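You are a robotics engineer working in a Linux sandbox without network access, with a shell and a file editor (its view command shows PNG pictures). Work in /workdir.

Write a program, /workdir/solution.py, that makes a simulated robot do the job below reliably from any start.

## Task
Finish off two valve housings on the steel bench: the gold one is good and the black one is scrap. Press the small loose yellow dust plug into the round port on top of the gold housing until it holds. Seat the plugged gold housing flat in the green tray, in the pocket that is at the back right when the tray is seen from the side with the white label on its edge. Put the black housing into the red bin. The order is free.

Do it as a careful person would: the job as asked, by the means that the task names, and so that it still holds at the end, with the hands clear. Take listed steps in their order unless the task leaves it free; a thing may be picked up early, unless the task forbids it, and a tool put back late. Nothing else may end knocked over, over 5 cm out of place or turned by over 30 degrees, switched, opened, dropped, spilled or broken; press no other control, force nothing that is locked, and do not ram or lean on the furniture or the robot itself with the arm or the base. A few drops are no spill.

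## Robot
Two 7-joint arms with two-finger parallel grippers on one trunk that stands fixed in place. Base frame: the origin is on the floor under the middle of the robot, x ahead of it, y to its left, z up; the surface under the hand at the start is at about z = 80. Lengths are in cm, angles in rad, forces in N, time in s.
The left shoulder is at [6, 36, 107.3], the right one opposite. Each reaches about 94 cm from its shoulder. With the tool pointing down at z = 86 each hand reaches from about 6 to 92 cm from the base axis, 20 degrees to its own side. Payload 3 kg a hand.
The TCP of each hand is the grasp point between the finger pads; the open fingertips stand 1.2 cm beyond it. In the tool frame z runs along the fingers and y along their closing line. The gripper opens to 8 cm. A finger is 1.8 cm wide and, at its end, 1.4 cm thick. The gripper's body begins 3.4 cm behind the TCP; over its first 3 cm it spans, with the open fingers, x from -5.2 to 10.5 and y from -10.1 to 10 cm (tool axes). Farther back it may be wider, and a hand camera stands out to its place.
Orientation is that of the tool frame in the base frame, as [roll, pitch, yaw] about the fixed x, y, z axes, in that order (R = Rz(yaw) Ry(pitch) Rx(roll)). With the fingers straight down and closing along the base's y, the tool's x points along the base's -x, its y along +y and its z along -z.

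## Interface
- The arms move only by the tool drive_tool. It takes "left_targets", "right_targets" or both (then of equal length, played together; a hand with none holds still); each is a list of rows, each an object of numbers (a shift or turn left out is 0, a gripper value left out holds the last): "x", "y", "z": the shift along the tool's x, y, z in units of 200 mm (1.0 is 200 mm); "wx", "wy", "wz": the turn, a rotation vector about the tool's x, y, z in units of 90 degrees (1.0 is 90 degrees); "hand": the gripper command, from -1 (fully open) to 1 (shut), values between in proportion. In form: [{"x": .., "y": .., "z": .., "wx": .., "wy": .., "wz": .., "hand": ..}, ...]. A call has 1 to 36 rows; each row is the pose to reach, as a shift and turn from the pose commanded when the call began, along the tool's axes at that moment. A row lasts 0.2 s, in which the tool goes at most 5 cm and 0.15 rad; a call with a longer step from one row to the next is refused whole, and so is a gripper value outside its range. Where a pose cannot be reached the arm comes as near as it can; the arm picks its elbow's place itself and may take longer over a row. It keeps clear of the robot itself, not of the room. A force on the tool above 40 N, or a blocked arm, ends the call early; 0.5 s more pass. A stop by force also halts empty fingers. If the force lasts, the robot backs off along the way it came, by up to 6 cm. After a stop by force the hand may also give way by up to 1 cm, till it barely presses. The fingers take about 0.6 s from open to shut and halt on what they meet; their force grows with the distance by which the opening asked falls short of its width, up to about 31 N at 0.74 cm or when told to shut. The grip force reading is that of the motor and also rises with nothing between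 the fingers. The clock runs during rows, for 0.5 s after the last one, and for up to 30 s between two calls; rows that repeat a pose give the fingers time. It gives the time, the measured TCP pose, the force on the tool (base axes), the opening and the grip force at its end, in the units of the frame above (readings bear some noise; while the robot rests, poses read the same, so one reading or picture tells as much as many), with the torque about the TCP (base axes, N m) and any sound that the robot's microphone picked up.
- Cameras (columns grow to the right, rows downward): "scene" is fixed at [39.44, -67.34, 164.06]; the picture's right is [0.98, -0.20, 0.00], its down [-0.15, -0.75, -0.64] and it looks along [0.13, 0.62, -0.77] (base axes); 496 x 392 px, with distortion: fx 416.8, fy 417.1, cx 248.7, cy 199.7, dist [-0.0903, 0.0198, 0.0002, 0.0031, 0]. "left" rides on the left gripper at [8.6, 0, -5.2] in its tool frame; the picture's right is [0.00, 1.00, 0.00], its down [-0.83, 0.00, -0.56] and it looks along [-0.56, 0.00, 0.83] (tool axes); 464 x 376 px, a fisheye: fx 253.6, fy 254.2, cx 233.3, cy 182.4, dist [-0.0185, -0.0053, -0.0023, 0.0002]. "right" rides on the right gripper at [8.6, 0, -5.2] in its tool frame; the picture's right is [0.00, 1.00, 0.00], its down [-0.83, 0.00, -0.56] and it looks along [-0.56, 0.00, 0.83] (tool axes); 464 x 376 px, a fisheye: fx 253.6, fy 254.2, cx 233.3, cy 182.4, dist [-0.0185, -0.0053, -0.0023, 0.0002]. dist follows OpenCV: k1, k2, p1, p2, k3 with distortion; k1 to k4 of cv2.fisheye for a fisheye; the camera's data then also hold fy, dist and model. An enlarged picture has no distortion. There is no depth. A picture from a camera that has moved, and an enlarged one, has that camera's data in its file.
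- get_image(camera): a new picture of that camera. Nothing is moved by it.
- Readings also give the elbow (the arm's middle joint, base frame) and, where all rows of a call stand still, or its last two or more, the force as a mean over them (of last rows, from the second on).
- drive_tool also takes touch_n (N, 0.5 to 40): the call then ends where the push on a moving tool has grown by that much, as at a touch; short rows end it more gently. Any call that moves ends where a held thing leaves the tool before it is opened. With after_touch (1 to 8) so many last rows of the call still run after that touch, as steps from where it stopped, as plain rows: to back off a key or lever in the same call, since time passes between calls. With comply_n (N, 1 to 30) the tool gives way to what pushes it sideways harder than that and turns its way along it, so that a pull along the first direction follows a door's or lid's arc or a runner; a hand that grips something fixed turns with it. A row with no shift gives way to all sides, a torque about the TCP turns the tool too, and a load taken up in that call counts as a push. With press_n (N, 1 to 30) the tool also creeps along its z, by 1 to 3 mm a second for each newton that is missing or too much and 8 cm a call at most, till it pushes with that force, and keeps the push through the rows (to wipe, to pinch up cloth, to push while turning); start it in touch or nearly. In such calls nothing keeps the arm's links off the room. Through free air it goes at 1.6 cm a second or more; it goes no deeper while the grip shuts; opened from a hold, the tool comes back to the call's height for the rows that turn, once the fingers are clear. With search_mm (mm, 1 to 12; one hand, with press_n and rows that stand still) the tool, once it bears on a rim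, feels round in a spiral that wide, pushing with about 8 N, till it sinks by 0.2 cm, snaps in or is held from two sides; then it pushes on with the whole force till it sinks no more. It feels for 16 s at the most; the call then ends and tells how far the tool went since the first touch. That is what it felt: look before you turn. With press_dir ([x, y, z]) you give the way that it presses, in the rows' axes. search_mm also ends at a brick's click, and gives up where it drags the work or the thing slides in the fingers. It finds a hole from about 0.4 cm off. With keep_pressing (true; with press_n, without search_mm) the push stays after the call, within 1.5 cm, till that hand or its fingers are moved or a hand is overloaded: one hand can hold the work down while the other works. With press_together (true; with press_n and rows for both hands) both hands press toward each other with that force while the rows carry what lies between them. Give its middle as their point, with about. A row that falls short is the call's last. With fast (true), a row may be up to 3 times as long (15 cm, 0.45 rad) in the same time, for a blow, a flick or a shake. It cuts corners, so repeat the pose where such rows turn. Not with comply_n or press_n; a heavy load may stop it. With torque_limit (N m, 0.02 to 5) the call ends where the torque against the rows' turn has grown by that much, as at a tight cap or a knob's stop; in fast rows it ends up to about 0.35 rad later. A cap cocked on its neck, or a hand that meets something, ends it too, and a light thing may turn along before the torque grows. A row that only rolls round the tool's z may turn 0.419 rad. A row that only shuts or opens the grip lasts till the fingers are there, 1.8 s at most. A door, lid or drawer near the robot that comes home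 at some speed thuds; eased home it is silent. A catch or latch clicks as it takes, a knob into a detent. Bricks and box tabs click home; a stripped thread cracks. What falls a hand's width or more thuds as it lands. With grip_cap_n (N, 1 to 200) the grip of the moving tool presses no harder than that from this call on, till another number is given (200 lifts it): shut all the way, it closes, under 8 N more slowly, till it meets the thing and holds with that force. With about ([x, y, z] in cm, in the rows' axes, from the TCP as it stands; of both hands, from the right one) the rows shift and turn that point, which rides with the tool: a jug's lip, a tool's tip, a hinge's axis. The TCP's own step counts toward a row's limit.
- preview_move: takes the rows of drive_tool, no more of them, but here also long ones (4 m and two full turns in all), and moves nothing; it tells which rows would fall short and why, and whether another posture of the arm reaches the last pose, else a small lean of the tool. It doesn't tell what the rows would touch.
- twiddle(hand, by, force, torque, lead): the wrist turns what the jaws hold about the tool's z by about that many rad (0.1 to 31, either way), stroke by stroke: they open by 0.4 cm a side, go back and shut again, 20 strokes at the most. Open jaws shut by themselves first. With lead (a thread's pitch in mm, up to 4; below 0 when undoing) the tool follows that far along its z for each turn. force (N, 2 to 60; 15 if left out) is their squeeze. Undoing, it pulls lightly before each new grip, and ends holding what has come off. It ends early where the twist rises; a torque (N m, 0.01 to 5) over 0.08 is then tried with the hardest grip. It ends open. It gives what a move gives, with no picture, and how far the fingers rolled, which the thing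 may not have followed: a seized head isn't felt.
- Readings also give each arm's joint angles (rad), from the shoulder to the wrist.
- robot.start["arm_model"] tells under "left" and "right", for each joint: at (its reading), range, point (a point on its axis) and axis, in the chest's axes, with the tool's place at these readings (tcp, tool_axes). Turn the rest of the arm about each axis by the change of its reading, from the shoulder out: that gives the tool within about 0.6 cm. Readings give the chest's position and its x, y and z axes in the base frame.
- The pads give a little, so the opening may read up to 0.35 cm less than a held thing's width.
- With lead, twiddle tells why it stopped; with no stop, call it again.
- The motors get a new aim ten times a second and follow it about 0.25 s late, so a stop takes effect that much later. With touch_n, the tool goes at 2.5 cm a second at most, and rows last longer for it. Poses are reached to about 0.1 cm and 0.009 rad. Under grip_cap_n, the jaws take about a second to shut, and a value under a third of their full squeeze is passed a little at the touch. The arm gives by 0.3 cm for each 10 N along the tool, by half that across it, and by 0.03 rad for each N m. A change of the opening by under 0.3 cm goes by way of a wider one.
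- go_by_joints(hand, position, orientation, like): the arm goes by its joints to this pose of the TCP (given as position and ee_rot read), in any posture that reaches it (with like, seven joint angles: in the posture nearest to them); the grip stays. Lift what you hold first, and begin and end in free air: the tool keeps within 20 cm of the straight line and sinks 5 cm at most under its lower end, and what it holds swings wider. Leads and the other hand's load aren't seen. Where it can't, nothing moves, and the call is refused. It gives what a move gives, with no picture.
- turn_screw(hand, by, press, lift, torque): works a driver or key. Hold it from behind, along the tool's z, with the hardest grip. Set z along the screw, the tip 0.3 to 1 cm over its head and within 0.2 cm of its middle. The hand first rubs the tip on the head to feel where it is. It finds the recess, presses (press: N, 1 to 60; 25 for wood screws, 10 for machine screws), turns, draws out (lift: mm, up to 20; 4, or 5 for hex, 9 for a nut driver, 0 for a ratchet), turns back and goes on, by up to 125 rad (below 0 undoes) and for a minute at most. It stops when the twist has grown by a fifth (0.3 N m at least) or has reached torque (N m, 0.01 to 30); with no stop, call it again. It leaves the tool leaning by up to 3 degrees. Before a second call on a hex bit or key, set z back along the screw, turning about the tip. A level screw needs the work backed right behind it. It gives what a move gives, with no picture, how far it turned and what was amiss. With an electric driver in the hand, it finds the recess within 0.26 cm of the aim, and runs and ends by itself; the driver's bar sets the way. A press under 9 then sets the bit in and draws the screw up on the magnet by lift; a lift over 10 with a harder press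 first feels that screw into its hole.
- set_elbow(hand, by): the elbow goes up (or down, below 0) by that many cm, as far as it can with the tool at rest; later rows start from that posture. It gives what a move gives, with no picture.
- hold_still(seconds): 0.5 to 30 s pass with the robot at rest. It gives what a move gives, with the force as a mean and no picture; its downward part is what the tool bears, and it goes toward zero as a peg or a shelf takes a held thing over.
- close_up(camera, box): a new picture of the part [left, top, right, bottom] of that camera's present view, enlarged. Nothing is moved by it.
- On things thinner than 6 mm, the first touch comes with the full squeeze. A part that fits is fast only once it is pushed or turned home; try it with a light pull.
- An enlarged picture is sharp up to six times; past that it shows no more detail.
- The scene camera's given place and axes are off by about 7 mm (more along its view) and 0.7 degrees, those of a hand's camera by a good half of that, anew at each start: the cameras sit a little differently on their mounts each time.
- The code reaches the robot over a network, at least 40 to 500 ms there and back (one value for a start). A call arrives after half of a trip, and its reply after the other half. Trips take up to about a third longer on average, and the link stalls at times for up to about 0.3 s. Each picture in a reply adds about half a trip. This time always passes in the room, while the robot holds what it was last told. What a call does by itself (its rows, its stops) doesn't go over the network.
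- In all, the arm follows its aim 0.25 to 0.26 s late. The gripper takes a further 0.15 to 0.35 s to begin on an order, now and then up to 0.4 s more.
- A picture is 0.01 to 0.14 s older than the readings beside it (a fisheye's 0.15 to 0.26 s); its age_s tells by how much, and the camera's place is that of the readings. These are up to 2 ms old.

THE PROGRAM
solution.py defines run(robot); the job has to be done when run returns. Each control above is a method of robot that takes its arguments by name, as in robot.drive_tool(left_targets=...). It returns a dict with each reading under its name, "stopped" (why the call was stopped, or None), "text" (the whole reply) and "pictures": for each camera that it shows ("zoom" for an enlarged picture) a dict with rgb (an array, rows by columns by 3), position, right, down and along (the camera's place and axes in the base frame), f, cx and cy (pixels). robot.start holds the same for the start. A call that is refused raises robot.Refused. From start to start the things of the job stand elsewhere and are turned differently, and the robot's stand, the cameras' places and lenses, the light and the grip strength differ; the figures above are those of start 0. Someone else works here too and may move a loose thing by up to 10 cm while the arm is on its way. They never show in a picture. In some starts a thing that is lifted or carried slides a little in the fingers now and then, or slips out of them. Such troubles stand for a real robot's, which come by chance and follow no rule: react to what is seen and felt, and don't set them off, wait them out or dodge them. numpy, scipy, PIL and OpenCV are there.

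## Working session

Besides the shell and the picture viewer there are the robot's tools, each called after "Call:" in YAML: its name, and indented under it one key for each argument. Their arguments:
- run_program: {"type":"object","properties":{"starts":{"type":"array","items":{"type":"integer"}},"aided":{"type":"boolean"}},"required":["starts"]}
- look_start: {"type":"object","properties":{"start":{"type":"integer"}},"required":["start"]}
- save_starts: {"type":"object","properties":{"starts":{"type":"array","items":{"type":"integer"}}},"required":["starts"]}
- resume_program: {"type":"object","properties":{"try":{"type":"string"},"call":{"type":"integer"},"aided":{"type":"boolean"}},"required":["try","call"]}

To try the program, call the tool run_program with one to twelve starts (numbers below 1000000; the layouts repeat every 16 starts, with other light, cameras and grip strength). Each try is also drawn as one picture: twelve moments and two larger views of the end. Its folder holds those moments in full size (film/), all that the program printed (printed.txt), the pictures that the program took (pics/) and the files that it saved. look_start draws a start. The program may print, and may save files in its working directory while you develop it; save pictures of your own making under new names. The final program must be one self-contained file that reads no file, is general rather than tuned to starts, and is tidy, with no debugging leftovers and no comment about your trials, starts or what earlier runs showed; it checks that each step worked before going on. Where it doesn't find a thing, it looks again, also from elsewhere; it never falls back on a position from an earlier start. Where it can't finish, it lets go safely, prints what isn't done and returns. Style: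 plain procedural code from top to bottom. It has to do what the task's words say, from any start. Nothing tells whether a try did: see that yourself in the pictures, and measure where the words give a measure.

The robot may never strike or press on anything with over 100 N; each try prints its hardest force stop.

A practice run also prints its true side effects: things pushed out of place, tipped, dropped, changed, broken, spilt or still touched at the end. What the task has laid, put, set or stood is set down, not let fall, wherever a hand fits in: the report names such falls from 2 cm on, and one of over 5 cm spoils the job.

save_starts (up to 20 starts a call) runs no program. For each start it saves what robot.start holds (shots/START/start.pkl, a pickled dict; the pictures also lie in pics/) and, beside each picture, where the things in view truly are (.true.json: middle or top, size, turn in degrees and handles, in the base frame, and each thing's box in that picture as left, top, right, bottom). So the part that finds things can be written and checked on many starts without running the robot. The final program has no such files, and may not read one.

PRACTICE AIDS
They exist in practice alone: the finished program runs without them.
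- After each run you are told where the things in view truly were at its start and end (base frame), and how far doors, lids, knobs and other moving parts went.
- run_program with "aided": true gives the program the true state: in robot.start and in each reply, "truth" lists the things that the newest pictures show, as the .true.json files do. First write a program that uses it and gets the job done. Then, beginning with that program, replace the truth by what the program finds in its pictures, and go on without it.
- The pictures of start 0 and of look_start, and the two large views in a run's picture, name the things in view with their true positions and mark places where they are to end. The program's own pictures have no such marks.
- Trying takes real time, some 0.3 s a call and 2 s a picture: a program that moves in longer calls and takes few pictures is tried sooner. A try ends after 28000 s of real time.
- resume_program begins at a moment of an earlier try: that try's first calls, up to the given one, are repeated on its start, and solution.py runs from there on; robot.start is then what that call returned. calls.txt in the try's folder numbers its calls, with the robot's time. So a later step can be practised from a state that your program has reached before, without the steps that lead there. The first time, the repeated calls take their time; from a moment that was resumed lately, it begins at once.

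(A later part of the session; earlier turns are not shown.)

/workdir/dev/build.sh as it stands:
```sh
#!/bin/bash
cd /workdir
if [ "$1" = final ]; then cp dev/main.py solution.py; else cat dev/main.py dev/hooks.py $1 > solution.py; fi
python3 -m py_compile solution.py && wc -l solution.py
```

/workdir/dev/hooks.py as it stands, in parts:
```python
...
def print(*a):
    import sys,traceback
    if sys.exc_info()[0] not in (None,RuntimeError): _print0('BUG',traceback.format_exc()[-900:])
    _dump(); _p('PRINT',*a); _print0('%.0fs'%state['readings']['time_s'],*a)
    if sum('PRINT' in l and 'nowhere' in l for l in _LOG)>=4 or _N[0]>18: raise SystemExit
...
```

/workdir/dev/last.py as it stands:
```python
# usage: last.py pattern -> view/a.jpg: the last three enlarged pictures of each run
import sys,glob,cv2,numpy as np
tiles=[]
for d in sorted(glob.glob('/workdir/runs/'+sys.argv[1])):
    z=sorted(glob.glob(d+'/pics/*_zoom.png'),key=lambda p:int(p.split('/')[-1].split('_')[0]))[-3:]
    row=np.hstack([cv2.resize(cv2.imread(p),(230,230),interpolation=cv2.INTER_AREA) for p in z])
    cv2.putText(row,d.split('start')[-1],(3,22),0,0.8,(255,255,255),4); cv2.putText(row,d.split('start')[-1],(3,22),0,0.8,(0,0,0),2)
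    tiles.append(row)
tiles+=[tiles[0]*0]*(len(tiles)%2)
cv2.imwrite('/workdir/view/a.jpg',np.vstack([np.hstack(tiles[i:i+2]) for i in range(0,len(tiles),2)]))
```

```bash
cd /workdir; python3 dev/last.py '039_*'; sed -n 20,62p runs/039_start125/calls.txt | tr '\n' ';'; ls runs/039_start125/pics | grep png | sed -n 10,40p | tr '\n' ' '; ls runs/039_start125/film | tr '\n' ' '
```

```text
20 18.8 s close_up;21 23.7 s drive_tool;22 23.8 s close_up;23 27.3 s drive_tool;24 27.4 s close_up;25 32.4 s drive_tool;26 34.2 s drive_tool;27 34.4 s get_image;28 37.1 s drive_tool;29 40.8 s drive_tool;30 40.9 s close_up;31 42.5 s drive_tool;32 46.2 s drive_tool;33 46.3 s get_image;34 46.6 s close_up;35 47.2 s close_up;36 47.8 s close_up;37 48.8 s close_up;38 51.8 s drive_tool;39 51.9 s get_image;40 52.2 s close_up;41 55.1 s drive_tool;42 55.2 s close_up;43 58.5 s drive_tool;44 58.6 s get_image;45 60.8 s drive_tool;46 64.1 s drive_tool;47 67.5 s drive_tool;48 67.7 s close_up;49 69.0 s drive_tool;50 71.4 s drive_tool;51 72.5 s drive_tool;52 73.9 s drive_tool;53 77.2 s drive_tool;54 77.3 s get_image;55 77.6 s close_up;56 80.7 s drive_tool;57 80.8 s close_up;58 84.1 s drive_tool;59 84.2 s get_image;60 86.4 s drive_tool;61 91.3 s drive_tool;62 95.1 s drive_tool;010_zoom.png 011_right.png 012_zoom.png 013_left.png 014_zoom.png 017_right.png 018_zoom.png 020_zoom.png 023_zoom.png 026_zoom.png 028_zoom.png 032_right.png 036_zoom.png 040_right.png 041_zoom.png 042_zoom.png 043_zoom.png 044_zoom.png 047_right.png 048_zoom.png 050_zoom.png 053_right.png 058_zoom.png 066_right.png 067_zoom.png 069_zoom.png 072_right.png 077_zoom.png 081_zoom.png 090_zoom.png 100_zoom.png 00_0s.png 01_19s.png 02_41s.png 03_58s.png 04_77s.png 05_97s.png 06_119s.png 07_144s.png 08_171s.png 09_203s.png 10_239s.png 11_275s.png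 
```

View /workdir/view/a.jpg

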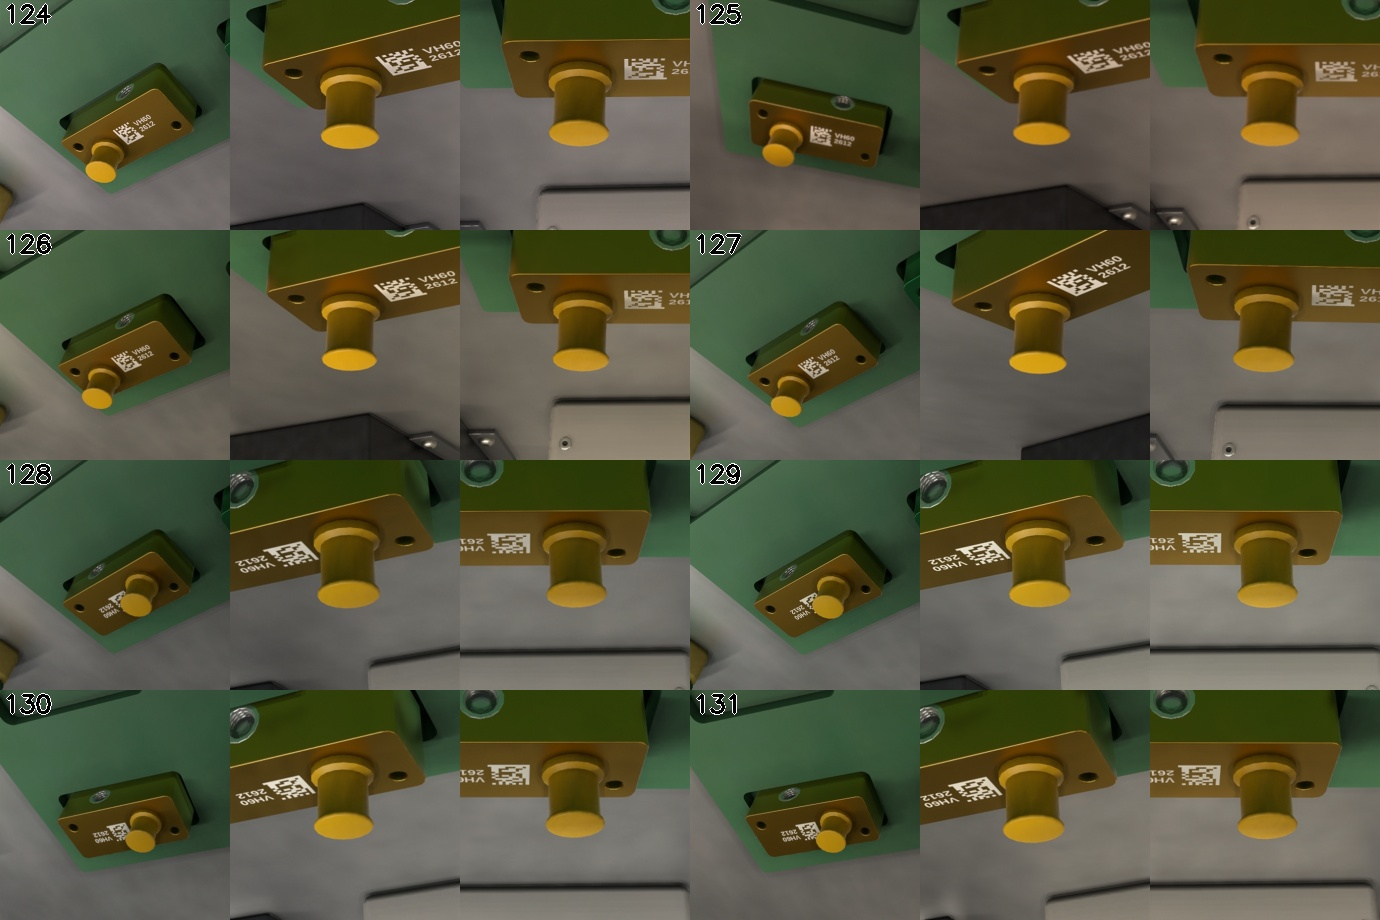

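```bash
cd /workdir; cat > solution.py <<'EOF'
def run(robot):
    print([l for l in robot.start["text"].split("\n") if l.startswith(("right_", "stop"))][:9], robot.start["stopped"])
    for camera in ("right", "scene", "left"):
        robot.get_image(camera=camera)
EOF
```

```text
(no output)
```

Call:
resume_program:
  try: "039_start125"
  call: 50
  aided: true

```text
start 125: the program ran to its end; ended at 72 s after 3 calls; force stops 0; side effects: sponge is still touched; picture: runs/040_start125/film.png
truly, at the start (base frame, cm): valve housing middle [69.9, 1.4, 81.1], turned 72.0 degrees; green tray fourth pocket top [84.6, 5.2, 80.8], turned -92.0 degrees; valve housing middle [63.4, -6.8, 81.1], turned 71.0 degrees; reject bin top [54.6, -25.7, 80.4], turned -174.0 degrees; dust plug middle [59.0, 18.0, 81.0], turned -90.0 degrees; reject bin middle [54.6, -25.7, 86.2], turned -174.0 degrees; valve housing middle [77.5, 27.2, 81.9], turned -89.0 degrees; valve housing middle [77.3, 36.6, 81.9], turned -89.0 degrees; dust plug middle [84.8, 15.9, 83.5], turned -92.0 degrees; part tray middle [81.0, 32.0, 80.8], turned -89.0 degrees; valve housing middle [84.7, 27.4, 81.9], turned -89.0 degrees; valve housing middle [85.0, 14.6, 81.9], turned -92.0 degrees
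truly, at the end (base frame, cm): valve housing middle [69.9, 1.4, 81.1], turned 72.0 degrees; green tray fourth pocket top [84.6, 5.2, 80.8], turned -92.0 degrees; valve housing middle [71.9, -11.6, 81.1], turned 21.0 degrees; reject bin top [54.6, -25.7, 80.4], turned -174.0 degrees; sponge middle [81.1, -9.0, 81.6]; code reader middle [82.4, -19.9, 88.3], turned -160.0 degrees; reject bin middle [54.6, -25.7, 86.2], turned -174.0 degrees; part tray middle [81.2, 10.0, 80.8], turned -92.0 degrees; route card middle [79.0, -37.0, 80.1], turned -87.0 degrees; rubber stamp middle [90.0, -34.0, 83.9], turned -86.0 degrees; valve housing middle [85.0, 14.6, 81.9], turned -92.0 degrees; dust plug middle [84.8, 15.9, 83.5], turned -92.0 degrees; dust plug middle [59.0, 18.0, 81.0], turned -90.0 degrees; tools drawer middle [63.3, -39.9, 64.7], slid to 0.0 (shut 0.0, open 40.0); test button middle [104.5, 6.5, 85.2], slid to -0.0 (shut 0.0, open 0.4); ultrasonic bath timer knob middle [100.6, -40.0, 83.2], turned to 0.0 degrees (shut 0.0, open 270.0)
truly, parts that move: gauge plunger slides from 0 (shut) to 29 (open) mm: -0 at the start, -0 to -0 on the way, -0 at the end; test button slides from 0 (shut) to 4 (open) mm: -0 at the start, -0 to -0 on the way, -0 at the end; tools drawer slides from 0 (shut) to 400 (open) mm: 0 at the start, 0 to 0 on the way, 0 at the end; ultrasonic bath timer knob turns from 0 (shut) to 270 (open) degrees: 0 at the start, 0 to 0 on the way, 0 at the end
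['right_position: [72.39, -12.37, 83.6]', 'right_ee_rot: [3.127, -0.124, 1.945]', 'right_force: [-1.3, 0.0, 2.5]', 'right_wrist_torque: [0.07, -0.15, 0.0]', 'right_gripper_width: 7.97', 'right_grip_force: 0.1', 'right_joint angles: [0.213, 0.77, 0.129, 1.559, 0.049, 0.813, 1.47]', 'right_elbow: [33.09, -29.24, 124.31]', "stopped in row 9 (right hand): the force on the tool changed by as much as was asked; the commanded pose now lies on the row's line, as far along as the tool got"] stopped in row 9 (right hand): the force on the tool changed by as much as was asked; the commanded pose now lies on the row's line, as far along as the tool got
```

```bash
cd /workdir; dev/build.sh final; ls runs/040_start125/pics; python3 - <<'EOF'
import cv2,glob,numpy as np
ps=sorted(glob.glob('/workdir/runs/040_start125/pics/*.png'))
ps=[p for p in ps if 'right' in p or 'scene' in p][-2:]
ims=[cv2.resize(cv2.imread(p),(700,560),interpolation=cv2.INTER_CUBIC) for p in ps]
cv2.imwrite('/workdir/view/a.jpg',np.hstack(ims))
EOF
```

```text
1576 solution.py
063_right.json
063_right.png
064_scene.json
064_scene.png
065_left.json
065_left.png
```

View /workdir/view/a.jpg

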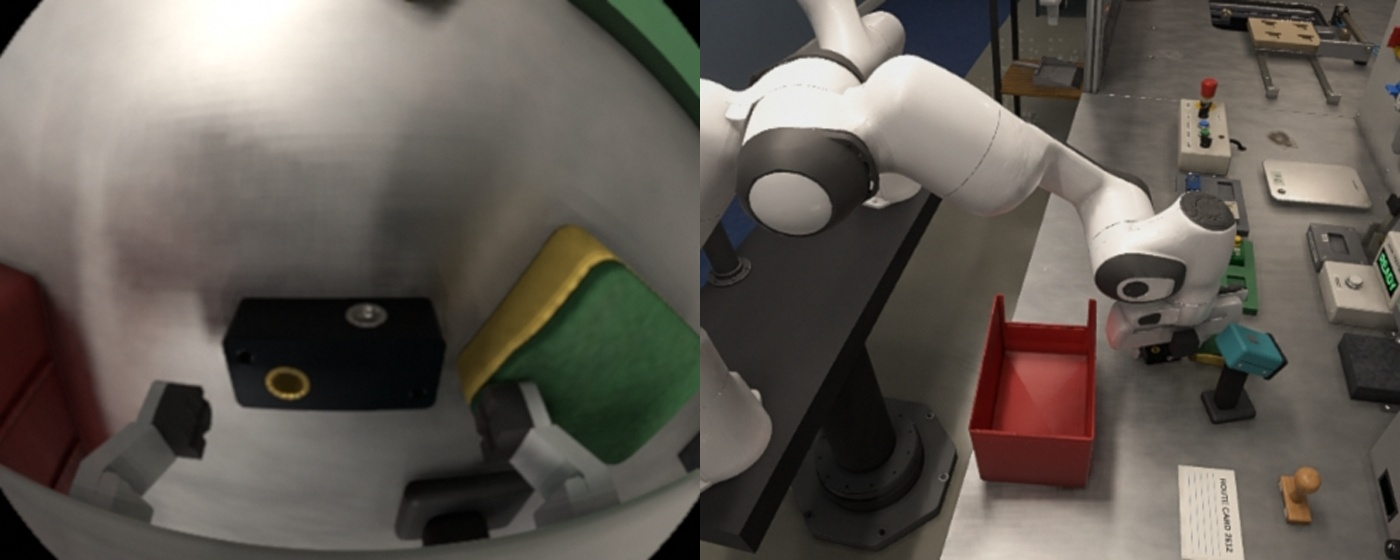

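```bash
cd /workdir; cmp solution.py dev/main_v6.py && echo same
```

```text
same
```

Call:
run_program:
  starts: [132,133,134,135,136,137,138,139]

```text
start 132: the program ran to its end; ended at 308 s after 180 calls; force stops 0; side effects: none; picture: runs/041_start132/film.png
truly, at the start (base frame, cm): valve housing middle [55.0, 6.3, 81.1], turned -44.0 degrees; green tray fourth pocket top [74.6, 5.2, 80.8], turned -92.0 degrees; valve housing middle [39.4, -0.1, 81.1], turned -75.0 degrees; reject bin top [54.2, -39.5, 80.4], turned -9.0 degrees; code reader middle [72.4, -19.9, 88.3], turned -160.0 degrees; reject bin middle [54.2, -39.5, 86.2], turned -9.0 degrees; route card middle [69.0, -37.0, 80.1], turned -87.0 degrees; sponge middle [71.0, -9.0, 81.6]; rubber stamp middle [80.0, -34.0, 83.9], turned -86.0 degrees; dust plug middle [74.8, 15.9, 83.5], turned -92.0 degrees; dust plug middle [49.0, 18.0, 81.0], turned -90.0 degrees; valve housing middle [67.5, 27.2, 81.9], turned -89.0 degrees; valve housing middle [75.0, 14.6, 81.9], turned -92.0 degrees; part tray middle [71.2, 10.0, 80.8], turned -92.0 degrees
truly, at the end (base frame, cm): valve housing middle [74.8, 5.1, 81.9], turned 89.0 degrees; green tray fourth pocket top [74.6, 5.2, 80.8], turned -92.0 degrees; valve housing middle [52.8, -41.7, 81.5], turned 172.0 degrees; reject bin top [54.2, -39.5, 80.4], turned -9.0 degrees; reject bin middle [54.2, -39.5, 86.2], turned -9.0 degrees; cell lamp switch middle [69.5, 48.2, 86.7], turned to 90.0 degrees (shut 0.0, open 90.0); start button middle [69.5, 53.2, 86.2], slid to -0.0 (shut 0.0, open 0.4); valve housing middle [67.3, 36.6, 81.9], turned -89.0 degrees; reset button middle [69.5, 57.8, 86.2], slid to -0.0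 (shut 0.0, open 0.4); valve housing middle [67.5, 27.2, 81.9], turned -89.0 degrees; route card middle [69.0, -37.0, 80.1], turned -87.0 degrees; shuttle switch middle [69.5, 63.2, 86.7], turned to 0.0 degrees (shut 0.0, open 90.0); part tray middle [71.0, 32.0, 80.8], turned -89.0 degrees; ink pad middle [73.0, -52.0, 80.8], turned -93.0 degrees; code reader middle [72.4, -19.9, 88.3], turned -160.0 degrees
truly, parts that move: cell lamp switch turns from 0 (shut) to 90 (open) degrees: 90 at the start, 90 to 90 on the way, 90 at the end; start button slides from 0 (shut) to 4 (open) mm: -0 at the start, -0 to -0 on the way, -0 at the end; reset button slides from 0 (shut) to 4 (open) mm: -0 at the start, -0 to -0 on the way, -0 at the end; shuttle switch turns from 0 (shut) to 90 (open) degrees: 0 at the start, 0 to 0 on the way, 0 at the end; tools drawer slides from 0 (shut) to 400 (open) mm: 0 at the start, 0 to 0 on the way, 0 at the end; spares drawer slides from 0 (shut) to 400 (open) mm: 0 at the start, 0 to 0 on the way, 0 at the end; ultrasonic bath timer knob turns from 0 (shut) to 270 (open) degrees: 0 at the start, 0 to 0 on the way, 0 at the end; ultrasonic bath power button slides from 0 (shut) to 2 (open) mm: -0 at the start, -0 to -0 on the way, -0 at the end
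Could not seat the gold housing in the tray this time: the gold housing slipped out of the fingers
The job is done.

start 133: the program ran to its end; ended at 295 s after 174 calls; force stops 0; side effects: none; picture: runs/041_start133/film.png
truly, at the start (base frame, cm): valve housing middle [61.6, 7.9, 81.1], turned 170.0 degrees; green tray fourth pocket top [84.6, 5.2, 80.8], turned -92.0 degrees; valve housing middle [49.6, 0.8, 81.1], turned 129.0 degrees; reject bin top [56.9, -28.3, 80.4], turned -164.0 degrees; code reader middle [82.4, -19.9, 88.3], turned -160.0 degrees; reject bin middle [56.9, -28.3, 86.2], turned -164.0 degrees; dust plug middle [59.0, 18.0, 81.0], turned -90.0 degrees; sponge middle [81.0, -9.0, 81.6]; valve housing middle [77.5, 27.2, 81.9], turned -89.0 degrees
truly, at the end (base frame, cm): valve housing middle [84.5, 5.2, 81.9], turned 88.0 degrees; green tray fourth pocket top [84.6, 5.2, 80.8], turned -92.0 degrees; valve housing middle [55.2, -26.4, 81.5], turned 16.0 degrees; reject bin top [56.9, -28.3, 80.4], turned -164.0 degrees; reject bin middle [56.9, -28.3, 86.2], turned -164.0 degrees
truly, parts that move: tools drawer slides from 0 (shut) to 400 (open) mm: 0 at the start, 0 to 0 on the way, 0 at the end; spares drawer slides from 0 (shut) to 400 (open) mm: 0 at the start, 0 to 0 on the way, 0 at the end; cell lamp switch turns from 0 (shut) to 90 (open) degrees: 90 at the start, 90 to 90 on the way, 90 at the end; test button slides from 0 (shut) to 4 (open) mm: -0 at the start, -0 to -0 on the way, -0 at the end; start button slides from 0 (shut) to 4 (open) mm: -0 at the start, -0 to -0 on the way, -0 at the end; reset button slides from 0 (shut) to 4 (open) mm: -0 at the start, -0 to -0 on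 the way, -0 at the end; tester clamp turns from 0 (shut) to 100 (open) degrees: 100 at the start, 100 to 100 on the way, 100 at the end; parts scale tare button slides from 0 (shut) to 2 (open) mm: -0 at the start, -0 to -0 on the way, -0 at the end
Could not put the black housing into the bin this time: the black housing slipped out of the fingers
Could not seat the gold housing in the tray this time: the gold housing slipped out of the fingers
The job is done.

start 134: the program ran to its end; ended at 237 s after 148 calls; force stops 0; side effects: none; picture: runs/041_start134/film.png
truly, at the start (base frame, cm): valve housing middle [59.5, 2.4, 81.1], turned 107.0 degrees; green tray fourth pocket top [74.6, 10.2, 80.8], turned -92.0 degrees; valve housing middle [39.8, -2.1, 81.1], turned 43.0 degrees; reject bin top [54.0, -23.3, 80.4], turned 2.0 degrees; reject bin middle [54.0, -23.3, 86.2], turned 2.0 degrees; dust plug middle [49.0, 23.0, 81.0], turned -90.0 degrees; code reader middle [72.4, -14.9, 88.3], turned -160.0 degrees; valve housing middle [67.5, 32.2, 81.9], turned -89.0 degrees; valve housing middle [67.3, 41.6, 81.9], turned -89.0 degrees; route card middle [69.0, -32.0, 80.1], turned -87.0 degrees; dust plug middle [74.8, 20.9, 83.5], turned -92.0 degrees
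truly, at the end (base frame, cm): valve housing middle [74.6, 10.0, 81.9], turned 89.0 degrees; green tray fourth pocket top [74.6, 10.2, 80.8], turned -92.0 degrees; valve housing middle [50.4, -25.8, 81.5], turned -90.0 degrees; reject bin top [54.0, -23.3, 80.4], turned 2.0 degrees; reject bin middle [54.0, -23.3, 86.2], turned 2.0 degrees; cell lamp switch middle [69.5, 53.2, 86.7], turned to 90.0 degrees (shut 0.0, open 90.0); valve housing middle [67.3, 41.6, 81.9], turned -89.0 degrees; valve housing middle [67.5, 32.2, 81.9], turned -89.0 degrees; start button middle [69.5, 58.2, 86.2], slid to -0.0 (shut 0.0, open 0.4); part tray middle [71.0, 37.0, 80.8], turned -89.0 degrees; ink pad middle [73.0, -47.0, 80.8], turned -93.0 degrees; route card middle [69.0, -32.0, 80.1], turned -87.0 degrees; reset button middle [69.5, 62.8, 86.2], slid to -0.0 (shut 0.0, open 0.4)
truly, parts that move: cell lamp switch turns from 0 (shut) to 90 (open) degrees: 90 at the start, 90 to 90 on the way, 90 at the end; start button slides from 0 (shut) to 4 (open) mm: -0 at the start, -0 to -0 on the way, -0 at the end; reset button slides from 0 (shut) to 4 (open) mm: -0 at the start, -0 to -0 on the way, -0 at the end; ultrasonic bath timer knob turns from 0 (shut) to 270 (open) degrees: 0 at the start, 0 to 0 on the way, 0 at the end; test button slides from 0 (shut) to 4 (open) mm: -0 at the start, -0 to -0 on the way, -0 at the end; gauge plunger slides from 0 (shut) to 29 (open) mm: -0 at the start, -0 to -0 on the way, -0 at the end; tester clamp turns from 0 (shut) to 100 (open) degrees: 100 at the start, 100 to 100 on the way, 100 at the end
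Could not put the black housing into the bin this time: the black housing is no longer where it was seen
The job is done.

start 135: the program ran to its end; ended at 213 s after 132 calls; force stops 0; side effects: none; picture: runs/041_start135/film.png
truly, at the start (base frame, cm): valve housing middle [46.6, 4.4, 81.1], turned -28.0 degrees; green tray fourth pocket top [79.6, 10.2, 80.8], turned -92.0 degrees; valve housing middle [58.4, -1.5, 81.1], turned 53.0 degrees; reject bin top [51.4, -35.9, 80.4], turned 113.0 degrees; code reader middle [77.4, -14.9, 88.3], turned -160.0 degrees; reject bin middle [51.4, -35.9, 86.2], turned 113.0 degrees; route card middle [74.0, -32.0, 80.1], turned -87.0 degrees; dust plug middle [54.0, 23.0, 81.0], turned -90.0 degrees; dust plug middle [79.8, 20.9, 83.5], turned -92.0 degrees; sponge middle [76.0, -4.0, 81.6]; valve housing middle [72.5, 32.2, 81.9], turned -89.0 degrees; rubber stamp middle [85.0, -29.0, 83.9], turned -86.0 degrees; part tray middle [76.2, 15.0, 80.8], turned -92.0 degrees; valve housing middle [80.0, 19.6, 81.9], turned -92.0 degrees
truly, at the end (base frame, cm): valve housing middle [79.6, 10.2, 81.9], turned -91.0 degrees; green tray fourth pocket top [79.6, 10.2, 80.8], turned -92.0 degrees; valve housing middle [53.1, -33.9, 81.5], turned -67.0 degrees; reject bin top [51.4, -35.9, 80.4], turned 113.0 degrees; reject bin middle [51.4, -35.9, 86.2], turned 113.0 degrees; cell lamp switch middle [74.5, 53.2, 86.7], turned to 90.0 degrees (shut 0.0, open 90.0); valve housing middle [72.3, 41.6, 81.9], turned -89.0 degrees; valve housing middle [72.5, 32.2, 81.9], turned -89.0 degrees; start button middle [74.5, 58.2, 86.2], slid to -0.0 (shut 0.0, open 0.4)
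truly, parts that move: cell lamp switch turns from 0 (shut) to 90 (open) degrees: 90 at the start, 90 to 90 on the way, 90 at the end; gauge plunger slides from 0 (shut) to 29 (open) mm: -0 at the start, -0 to -0 on the way, -0 at the end; test button slides from 0 (shut) to 4 (open) mm: -0 at the start, -0 to -0 on the way, -0 at the end; tools drawer slides from 0 (shut) to 400 (open) mm: 0 at the start, 0 to 0 on the way, 0 at the end; spares drawer slides from 0 (shut) to 400 (open) mm: 0 at the start, 0 to 0 on the way, 0 at the end; spray bottle trigger turns from 0 (shut) to 20 (open) degrees: -0 at the start, -0 to -0 on the way, -0 at the end; start button slides from 0 (shut) to 4 (open) mm: -0 at the start, -0 to -0 on the way, -0 at the end; reset button slides from 0 (shut) to 4 (open) mm: -0 at the start, -0 to -0 on the way, -0 at the end
The job is done.

start 136: the program ran to its end; ended at 210 s after 139 calls; force stops 0; side effects: none; picture: runs/041_start136/film.png
truly, at the start (base frame, cm): valve housing middle [43.6, 5.7, 81.1], turned -178.0 degrees; green tray fourth pocket top [74.6, 5.2, 80.8], turned -92.0 degrees; valve housing middle [56.5, -9.0, 81.1], turned 2.0 degrees; reject bin top [54.6, -40.8, 80.4], turned 1.0 degrees; code reader middle [72.4, -19.9, 88.3], turned -160.0 degrees; reject bin middle [54.6, -40.8, 86.2], turned 1.0 degrees; dust plug middle [74.8, 15.9, 83.5], turned -92.0 degrees; valve housing middle [67.5, 27.2, 81.9], turned -88.0 degrees; valve housing middle [75.0, 14.6, 81.9], turned -92.0 degrees; valve housing middle [74.7, 27.4, 81.9], turned -88.0 degrees; sponge middle [71.0, -9.0, 81.6]; route card middle [69.0, -37.0, 80.1], turned -87.0 degrees; safety goggles middle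 [103.0, 7.0, 138.2], turned -85.0 degrees; part tray middle [71.2, 10.0, 80.8], turned -92.0 degrees; part tray middle [71.0, 32.0, 80.8], turned -88.0 degrees; valve housing middle [67.3, 36.6, 81.9], turned -88.0 degrees
truly, at the end (base frame, cm): valve housing middle [74.7, 5.2, 81.9], turned 88.0 degrees; green tray fourth pocket top [74.6, 5.2, 80.8], turned -92.0 degrees; valve housing middle [53.7, -43.2, 81.5], turned 1.0 degrees; reject bin top [54.6, -40.8, 80.4], turned 1.0 degrees; reject bin middle [54.6, -40.8, 86.2], turned 1.0 degrees; cell lamp switch middle [69.5, 48.2, 86.7], turned to 90.0 degrees (shut 0.0, open 90.0); start button middle [69.5, 53.2, 86.2], slid to -0.0 (shut 0.0, open 0.4); valve housing middle [67.3, 36.6, 81.9], turned -88.0 degrees; reset button middle [69.5, 57.8, 86.2], slid to -0.0 (shut 0.0, open 0.4); valve housing middle [67.5, 27.2, 81.9], turned -88.0 degrees; route card middle [69.0, -37.0, 80.1], turned -87.0 degrees; ink pad middle [73.0, -52.0, 80.8], turned -93.0 degrees; part tray middle [71.0, 32.0, 80.8], turned -88.0 degrees; shuttle switch middle [69.5, 63.2, 86.7], turned to 0.0 degrees (shut 0.0, open 90.0); code reader middle [72.4, -19.9, 88.3], turned -160.0 degrees
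truly, parts that move: cell lamp switch turns from 0 (shut) to 90 (open) degrees: 90 at the start, 90 to 90 on the way, 90 at the end; start button slides from 0 (shut) to 4 (open) mm: -0 at the start, -0 to -0 on the way, -0 at the end; reset button slides from 0 (shut) to 4 (open) mm: -0 at the start, -0 to -0 on the way, -0 at the end; gauge plunger slides from 0 (shut) to 29 (open) mm: -0 at the start, -0 to -0 on the way, -0 at the end; test button slides from 0 (shut) to 4 (open) mm: -0 at the start, -0 to -0 on the way, -0 at the end; ultrasonic bath timer knob turns from 0 (shut) to 270 (open) degrees: 0 at the start, 0 to 0 on the way, 0 at the end; shuttle switch turns from 0 (shut) to 90 (open) degrees: 0 at the start, 0 to 0 on the way, 0 at the end; parts scale tare button slides from 0 (shut) to 2 (open) mm: -0 at the start, -0 to -0 on the way, -0 at the end
The job is done.

start 137: the program ran to its end; ended at 230 s after 131 calls; force stops 0; side effects: none; picture: runs/041_start137/film.png
truly, at the start (base frame, cm): valve housing middle [52.4, -3.0, 81.1], turned 72.0 degrees; green tray fourth pocket top [79.6, 0.2, 80.8], turned -92.0 degrees; valve housing middle [60.8, -12.8, 81.1], turned 93.0 degrees; reject bin top [51.4, -31.9, 80.4], turned -63.0 degrees; valve housing middle [72.5, 22.2, 81.9], turned -89.0 degrees; dust plug middle [54.0, 13.0, 81.0], turned -90.0 degrees; reject bin middle [51.4, -31.9, 86.2], turned -63.0 degrees; dust plug middle [79.8, 10.9, 83.5], turned -92.0 degrees; valve housing middle [72.3, 31.6, 81.9], turned -89.0 degrees; valve housing middle [79.7, 22.4, 81.9], turned -89.0 degrees; part tray middle [76.0, 27.0, 80.8], turned -89.0 degrees; valve housing middle [80.0, 9.6, 81.9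], turned -92.0 degrees; part tray middle [76.2, 5.0, 80.8], turned -92.0 degrees; cell lamp switch middle [74.5, 43.2, 86.7], turned to 90.0 degrees (shut 0.0, open 90.0); code reader middle [77.4, -24.9, 88.3], turned -160.0 degrees; start button middle [74.5, 48.2, 86.2], slid to -0.0 (shut 0.0, open 0.4)
truly, at the end (base frame, cm): valve housing middle [79.7, 0.1, 81.9], turned 89.0 degrees; green tray fourth pocket top [79.6, 0.2, 80.8], turned -92.0 degrees; valve housing middle [47.7, -29.8, 81.5], turned -63.0 degrees; reject bin top [51.4, -31.9, 80.4], turned -63.0 degrees; reject bin middle [51.4, -31.9, 86.2], turned -63.0 degrees; cell lamp switch middle [74.5, 43.2, 86.7], turned to 90.0 degrees (shut 0.0, open 90.0); start button middle [74.5, 48.2, 86.2], slid to -0.0 (shut 0.0, open 0.4); reset button middle [74.5, 52.8, 86.2], slid to -0.0 (shut 0.0, open 0.4); valve housing middle [72.3, 31.6, 81.9], turned -89.0 degrees; shuttle switch middle [74.5, 58.2, 86.7], turned to 0.0 degrees (shut 0.0, open 90.0)
truly, parts that move: cell lamp switch turns from 0 (shut) to 90 (open) degrees: 90 at the start, 90 to 90 on the way, 90 at the end; start button slides from 0 (shut) to 4 (open) mm: -0 at the start, -0 to -0 on the way, -0 at the end; reset button slides from 0 (shut) to 4 (open) mm: -0 at the start, -0 to -0 on the way, -0 at the end; shuttle switch turns from 0 (shut) to 90 (open) degrees: 0 at the start, 0 to 0 on the way, 0 at the end; gauge plunger slides from 0 (shut) to 29 (open) mm: -0 at the start, -0 to -0 on the way, -0 at the end; test button slides from 0 (shut) to 4 (open) mm: -0 at the start, -0 to -0 on the way, -0 at the end; tools drawer slides from 0 (shut) to 400 (open) mm: 0 at the start, 0 to 0 on the way, 0 at the end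; spares drawer slides from 0 (shut) to 400 (open) mm: 0 at the start, 0 to 0 on the way, 0 at the end
The job is done.

start 138: the program ran to its end; ended at 2161 s after 1117 calls; force stops 0; side effects: none; picture: runs/041_start138/film.png
truly, at the start (base frame, cm): valve housing middle [43.8, 12.8, 81.1], turned 84.0 degrees; green tray fourth pocket top [79.6, 10.2, 80.8], turned -92.0 degrees; valve housing middle [45.6, 1.4, 81.1], turned 155.0 degrees; reject bin top [54.4, -20.5, 80.4], turned 75.0 degrees; reject bin middle [54.4, -20.5, 86.2], turned 75.0 degrees; dust plug middle [54.0, 23.0, 81.0], turned -90.0 degrees; code reader middle [77.4, -14.9, 88.3], turned -160.0 degrees; valve housing middle [72.5, 32.2, 81.9], turned -88.0 degrees; dust plug middle [79.8, 20.9, 83.5], turned -92.0 degrees; valve housing middle [72.3, 41.6, 81.9], turned -88.0 degrees; valve housing middle [79.7, 32.4, 81.9], turned -88.0 degrees; part tray middle [76.0, 37.0, 80.8], turned -88.0 degrees; valve housing middle [80.0, 19.6, 81.9], turned -92.0 degrees; part tray middle [76.2, 15.0, 80.8], turned -92.0 degrees; cell lamp switch middle [74.5, 53.2, 86.7], turned to 90.0 degrees (shut 0.0, open 90.0); sponge middle [76.0, -4.0, 81.6]
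truly, at the end (base frame, cm): valve housing middle [79.6, 10.2, 81.9], turned 88.0 degrees; green tray fourth pocket top [79.6, 10.2, 80.8], turned -92.0 degrees; valve housing middle [56.3, -22.1, 81.5], turned 76.0 degrees; reject bin top [54.4, -20.5, 80.4], turned 75.0 degrees; reject bin middle [54.4, -20.5, 86.2], turned 75.0 degrees; cell lamp switch middle [74.5, 53.2, 86.7], turned to 90.0 degrees (shut 0.0, open 90.0); valve housing middle [72.3, 41.6, 81.9], turned -88.0 degrees; valve housing middle [72.5, 32.2, 81.9], turned -88.0 degrees
truly, parts that move: cell lamp switch turns from 0 (shut) to 90 (open) degrees: 90 at the start, 90 to 90 on the way, 90 at the end; tools drawer slides from 0 (shut) to 400 (open) mm: 0 at the start, 0 to 0 on the way, 0 at the end; ultrasonic bath timer knob turns from 0 (shut) to 270 (open) degrees: 0 at the start, 0 to 0 on the way, 0 at the end; start button slides from 0 (shut) to 4 (open) mm: -0 at the start, -0 to -0 on the way, -0 at the end; reset button slides from 0 (shut) to 4 (open) mm: -0 at the start, -0 to -0 on the way, -0 at the end; test button slides from 0 (shut) to 4 (open) mm: -0 at the start, -0 to -0 on the way, -0 at the end; shuttle switch turns from 0 (shut) to 90 (open) degrees: 0 at the start, 0 to 0 on the way, 0 at the end
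Could not put the black housing into the bin this time: the black housing slipped out of the fingers
Could not press the plug into the gold housing this time: the plug slipped out of the fingers
Could not press the plug into the gold housing this time: the fingers closed to 0.0 cm, not on the gold housing
Could not press the plug into the gold housing this time: the plug slipped out of the fingers
Could not press the plug into the gold housing this time: the gold housing is no longer where it was seen
Could not press the plug into the gold housing this time: the fingers closed to 0.0 cm, not on the gold housing
Could not press the plug into the gold housing this time: the gold housing is no longer where it was seen
Could not press the plug into the gold housing this time: the fingers closed to 0.0 cm, not on the gold housing
Could not press the plug into the gold housing this time: the plug slipped out of the fingers
Could not press the plug into the gold housing this time: the plug slipped out of the fingers
Could not press the plug into the gold housing this time: the left hand did not get to its goal (it is not where it was sent)
Could not press the plug into the gold housing this time: the plug has shifted too far in the fingers
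Could not press the plug into the gold housing this time: the gold housing slipped out of the fingers
Could not press the plug into the gold housing this time: the plug slipped out of the fingers
Could not press the plug into the gold housing this time: the plug slipped out of the fingers
Could not press the plug into the gold housing this time: the plug slipped out of the fingers
Could not press the plug into the gold housing this time: the plug slipped out of the fingers
Could not press the plug into the gold housing this time: the plug slipped out of the fingers
Could not press the plug into the gold housing this time: the plug slipped out of the fingers
The job is done.

start 139: the program ran to its end; ended at 224 s after 139 calls; force stops 0; side effects: none; picture: runs/041_start139/film.png
truly, at the start (base frame, cm): valve housing middle [58.8, 11.6, 81.1], turned -164.0 degrees; green tray fourth pocket top [79.6, 10.2, 80.8], turned -92.0 degrees; valve housing middle [61.2, 0.9, 81.1], turned -70.0 degrees; reject bin top [52.7, -33.2, 80.4], turned 100.0 degrees; reject bin middle [52.7, -33.2, 86.2], turned 100.0 degrees; dust plug middle [54.0, 23.0, 81.0], turned -90.0 degrees; valve housing middle [72.5, 32.2, 81.9], turned -88.0 degrees; code reader middle [77.4, -14.9, 88.3], turned -160.0 degrees; dust plug middle [79.8, 20.9, 83.5], turned -92.0 degrees; part tray middle [76.2, 15.0, 80.8], turned -92.0 degrees; valve housing middle [80.0, 19.6, 81.9], turned -92.0 degrees; valve housing middle [72.3, 41.6, 81.9], turned -88.0 degrees; valve housing middle [79.7, 32.4, 81.9], turned -88.0 degrees; part tray middle [76.0, 37.0, 80.8], turned -88.0 degrees
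truly, at the end (base frame, cm): valve housing middle [79.6, 10.2, 81.9], turned 88.0 degrees; green tray fourth pocket top [79.6, 10.2, 80.8], turned -92.0 degrees; valve housing middle [54.9, -33.8, 81.5], turned -80.0 degrees; reject bin top [52.7, -33.2, 80.4], turned 100.0 degrees; reject bin middle [52.7, -33.2, 86.2], turned 100.0 degrees; cell lamp switch middle [74.5, 53.2, 86.7], turned to 90.0 degrees (shut 0.0, open 90.0); valve housing middle [72.3, 41.6, 81.9], turned -88.0 degrees; valve housing middle [72.5, 32.2, 81.9], turned -88.0 degrees
truly, parts that move: cell lamp switch turns from 0 (shut) to 90 (open) degrees: 90 at the start, 90 to 90 on the way, 90 at the end; gauge plunger slides from 0 (shut) to 29 (open) mm: -0 at the start, -0 to -0 on the way, -0 at the end; test button slides from 0 (shut) to 4 (open) mm: -0 at the start, -0 to -0 on the way, -0 at the end; tools drawer slides from 0 (shut) to 400 (open) mm: 0 at the start, 0 to 0 on the way, 0 at the end; ultrasonic bath timer knob turns from 0 (shut) to 270 (open) degrees: 0 at the start, 0 to 0 on the way, 0 at the end; ultrasonic bath power button slides from 0 (shut) to 2 (open) mm: -0 at the start, -0 to -0 on the way, -0 at the end; start button slides from 0 (shut) to 4 (open) mm: -0 at the start, -0 to -0 on the way, -0 at the end; reset button slides from 0 (shut) to 4 (open) mm: -0 at the start, -0 to -0 on the way, -0 at the end
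The job is done.
```

```bash
cd /workdir && cmp solution.py dev/main.py && echo same && ls runs | tail -20 && cat dev/last.py && python3 dev/last.py '041_*'
```

```text
same
038_start121
038_start122
038_start123
039_start124
039_start125
039_start126
039_start127
039_start128
039_start129
039_start130
039_start131
040_start125
041_start132
041_start133
041_start134
041_start135
041_start136
041_start137
041_start138
041_start139
# usage: last.py pattern -> view/a.jpg: the last three enlarged pictures of each run
import sys,glob,cv2,numpy as np
tiles=[]
for d in sorted(glob.glob('/workdir/runs/'+sys.argv[1])):
    z=sorted(glob.glob(d+'/pics/*_zoom.png'),key=lambda p:int(p.split('/')[-1].split('_')[0]))[-3:]
    row=np.hstack([cv2.resize(cv2.imread(p),(230,230),interpolation=cv2.INTER_AREA) for p in z])
    cv2.putText(row,d.split('start')[-1],(3,22),0,0.8,(255,255,255),4); cv2.putText(row,d.split('start')[-1],(3,22),0,0.8,(0,0,0),2)
    tiles.append(row)
tiles+=[tiles[0]*0]*(len(tiles)%2)
cv2.imwrite('/workdir/view/a.jpg',np.vstack([np.hstack(tiles[i:i+2]) for i in range(0,len(tiles),2)]))
```

```bash
cd /workdir && ls runs/041_start138 && cat runs/041_start138/printed.txt | head -100
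```

```text
calls.txt
film
film.png
pics
printed.txt
solution.py
Could not put the black housing into the bin this time: the black housing slipped out of the fingers
Could not press the plug into the gold housing this time: the plug slipped out of the fingers
Could not press the plug into the gold housing this time: the fingers closed to 0.0 cm, not on the gold housing
Could not press the plug into the gold housing this time: the plug slipped out of the fingers
Could not press the plug into the gold housing this time: the gold housing is no longer where it was seen
Could not press the plug into the gold housing this time: the fingers closed to 0.0 cm, not on the gold housing
Could not press the plug into the gold housing this time: the gold housing is no longer where it was seen
Could not press the plug into the gold housing this time: the fingers closed to 0.0 cm, not on the gold housing
Could not press the plug into the gold housing this time: the plug slipped out of the fingers
Could not press the plug into the gold housing this time: the plug slipped out of the fingers
Could not press the plug into the gold housing this time: the left hand did not get to its goal (it is not where it was sent)
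Could not press the plug into the gold housing this time: the plug has shifted too far in the fingers
Could not press the plug into the gold housing this time: the gold housing slipped out of the fingers
Could not press the plug into the gold housing this time: the plug slipped out of the fingers
Could not press the plug into the gold housing this time: the plug slipped out of the fingers
Could not press the plug into the gold housing this time: the plug slipped out of the fingers
Could not press the plug into the gold housing this time: the plug slipped out of the fingers
Could not press the plug into the gold housing this time: the plug slipped out of the fingers
Could not press the plug into the gold housing this time: the plug slipped out of the fingers
The job is done.
```

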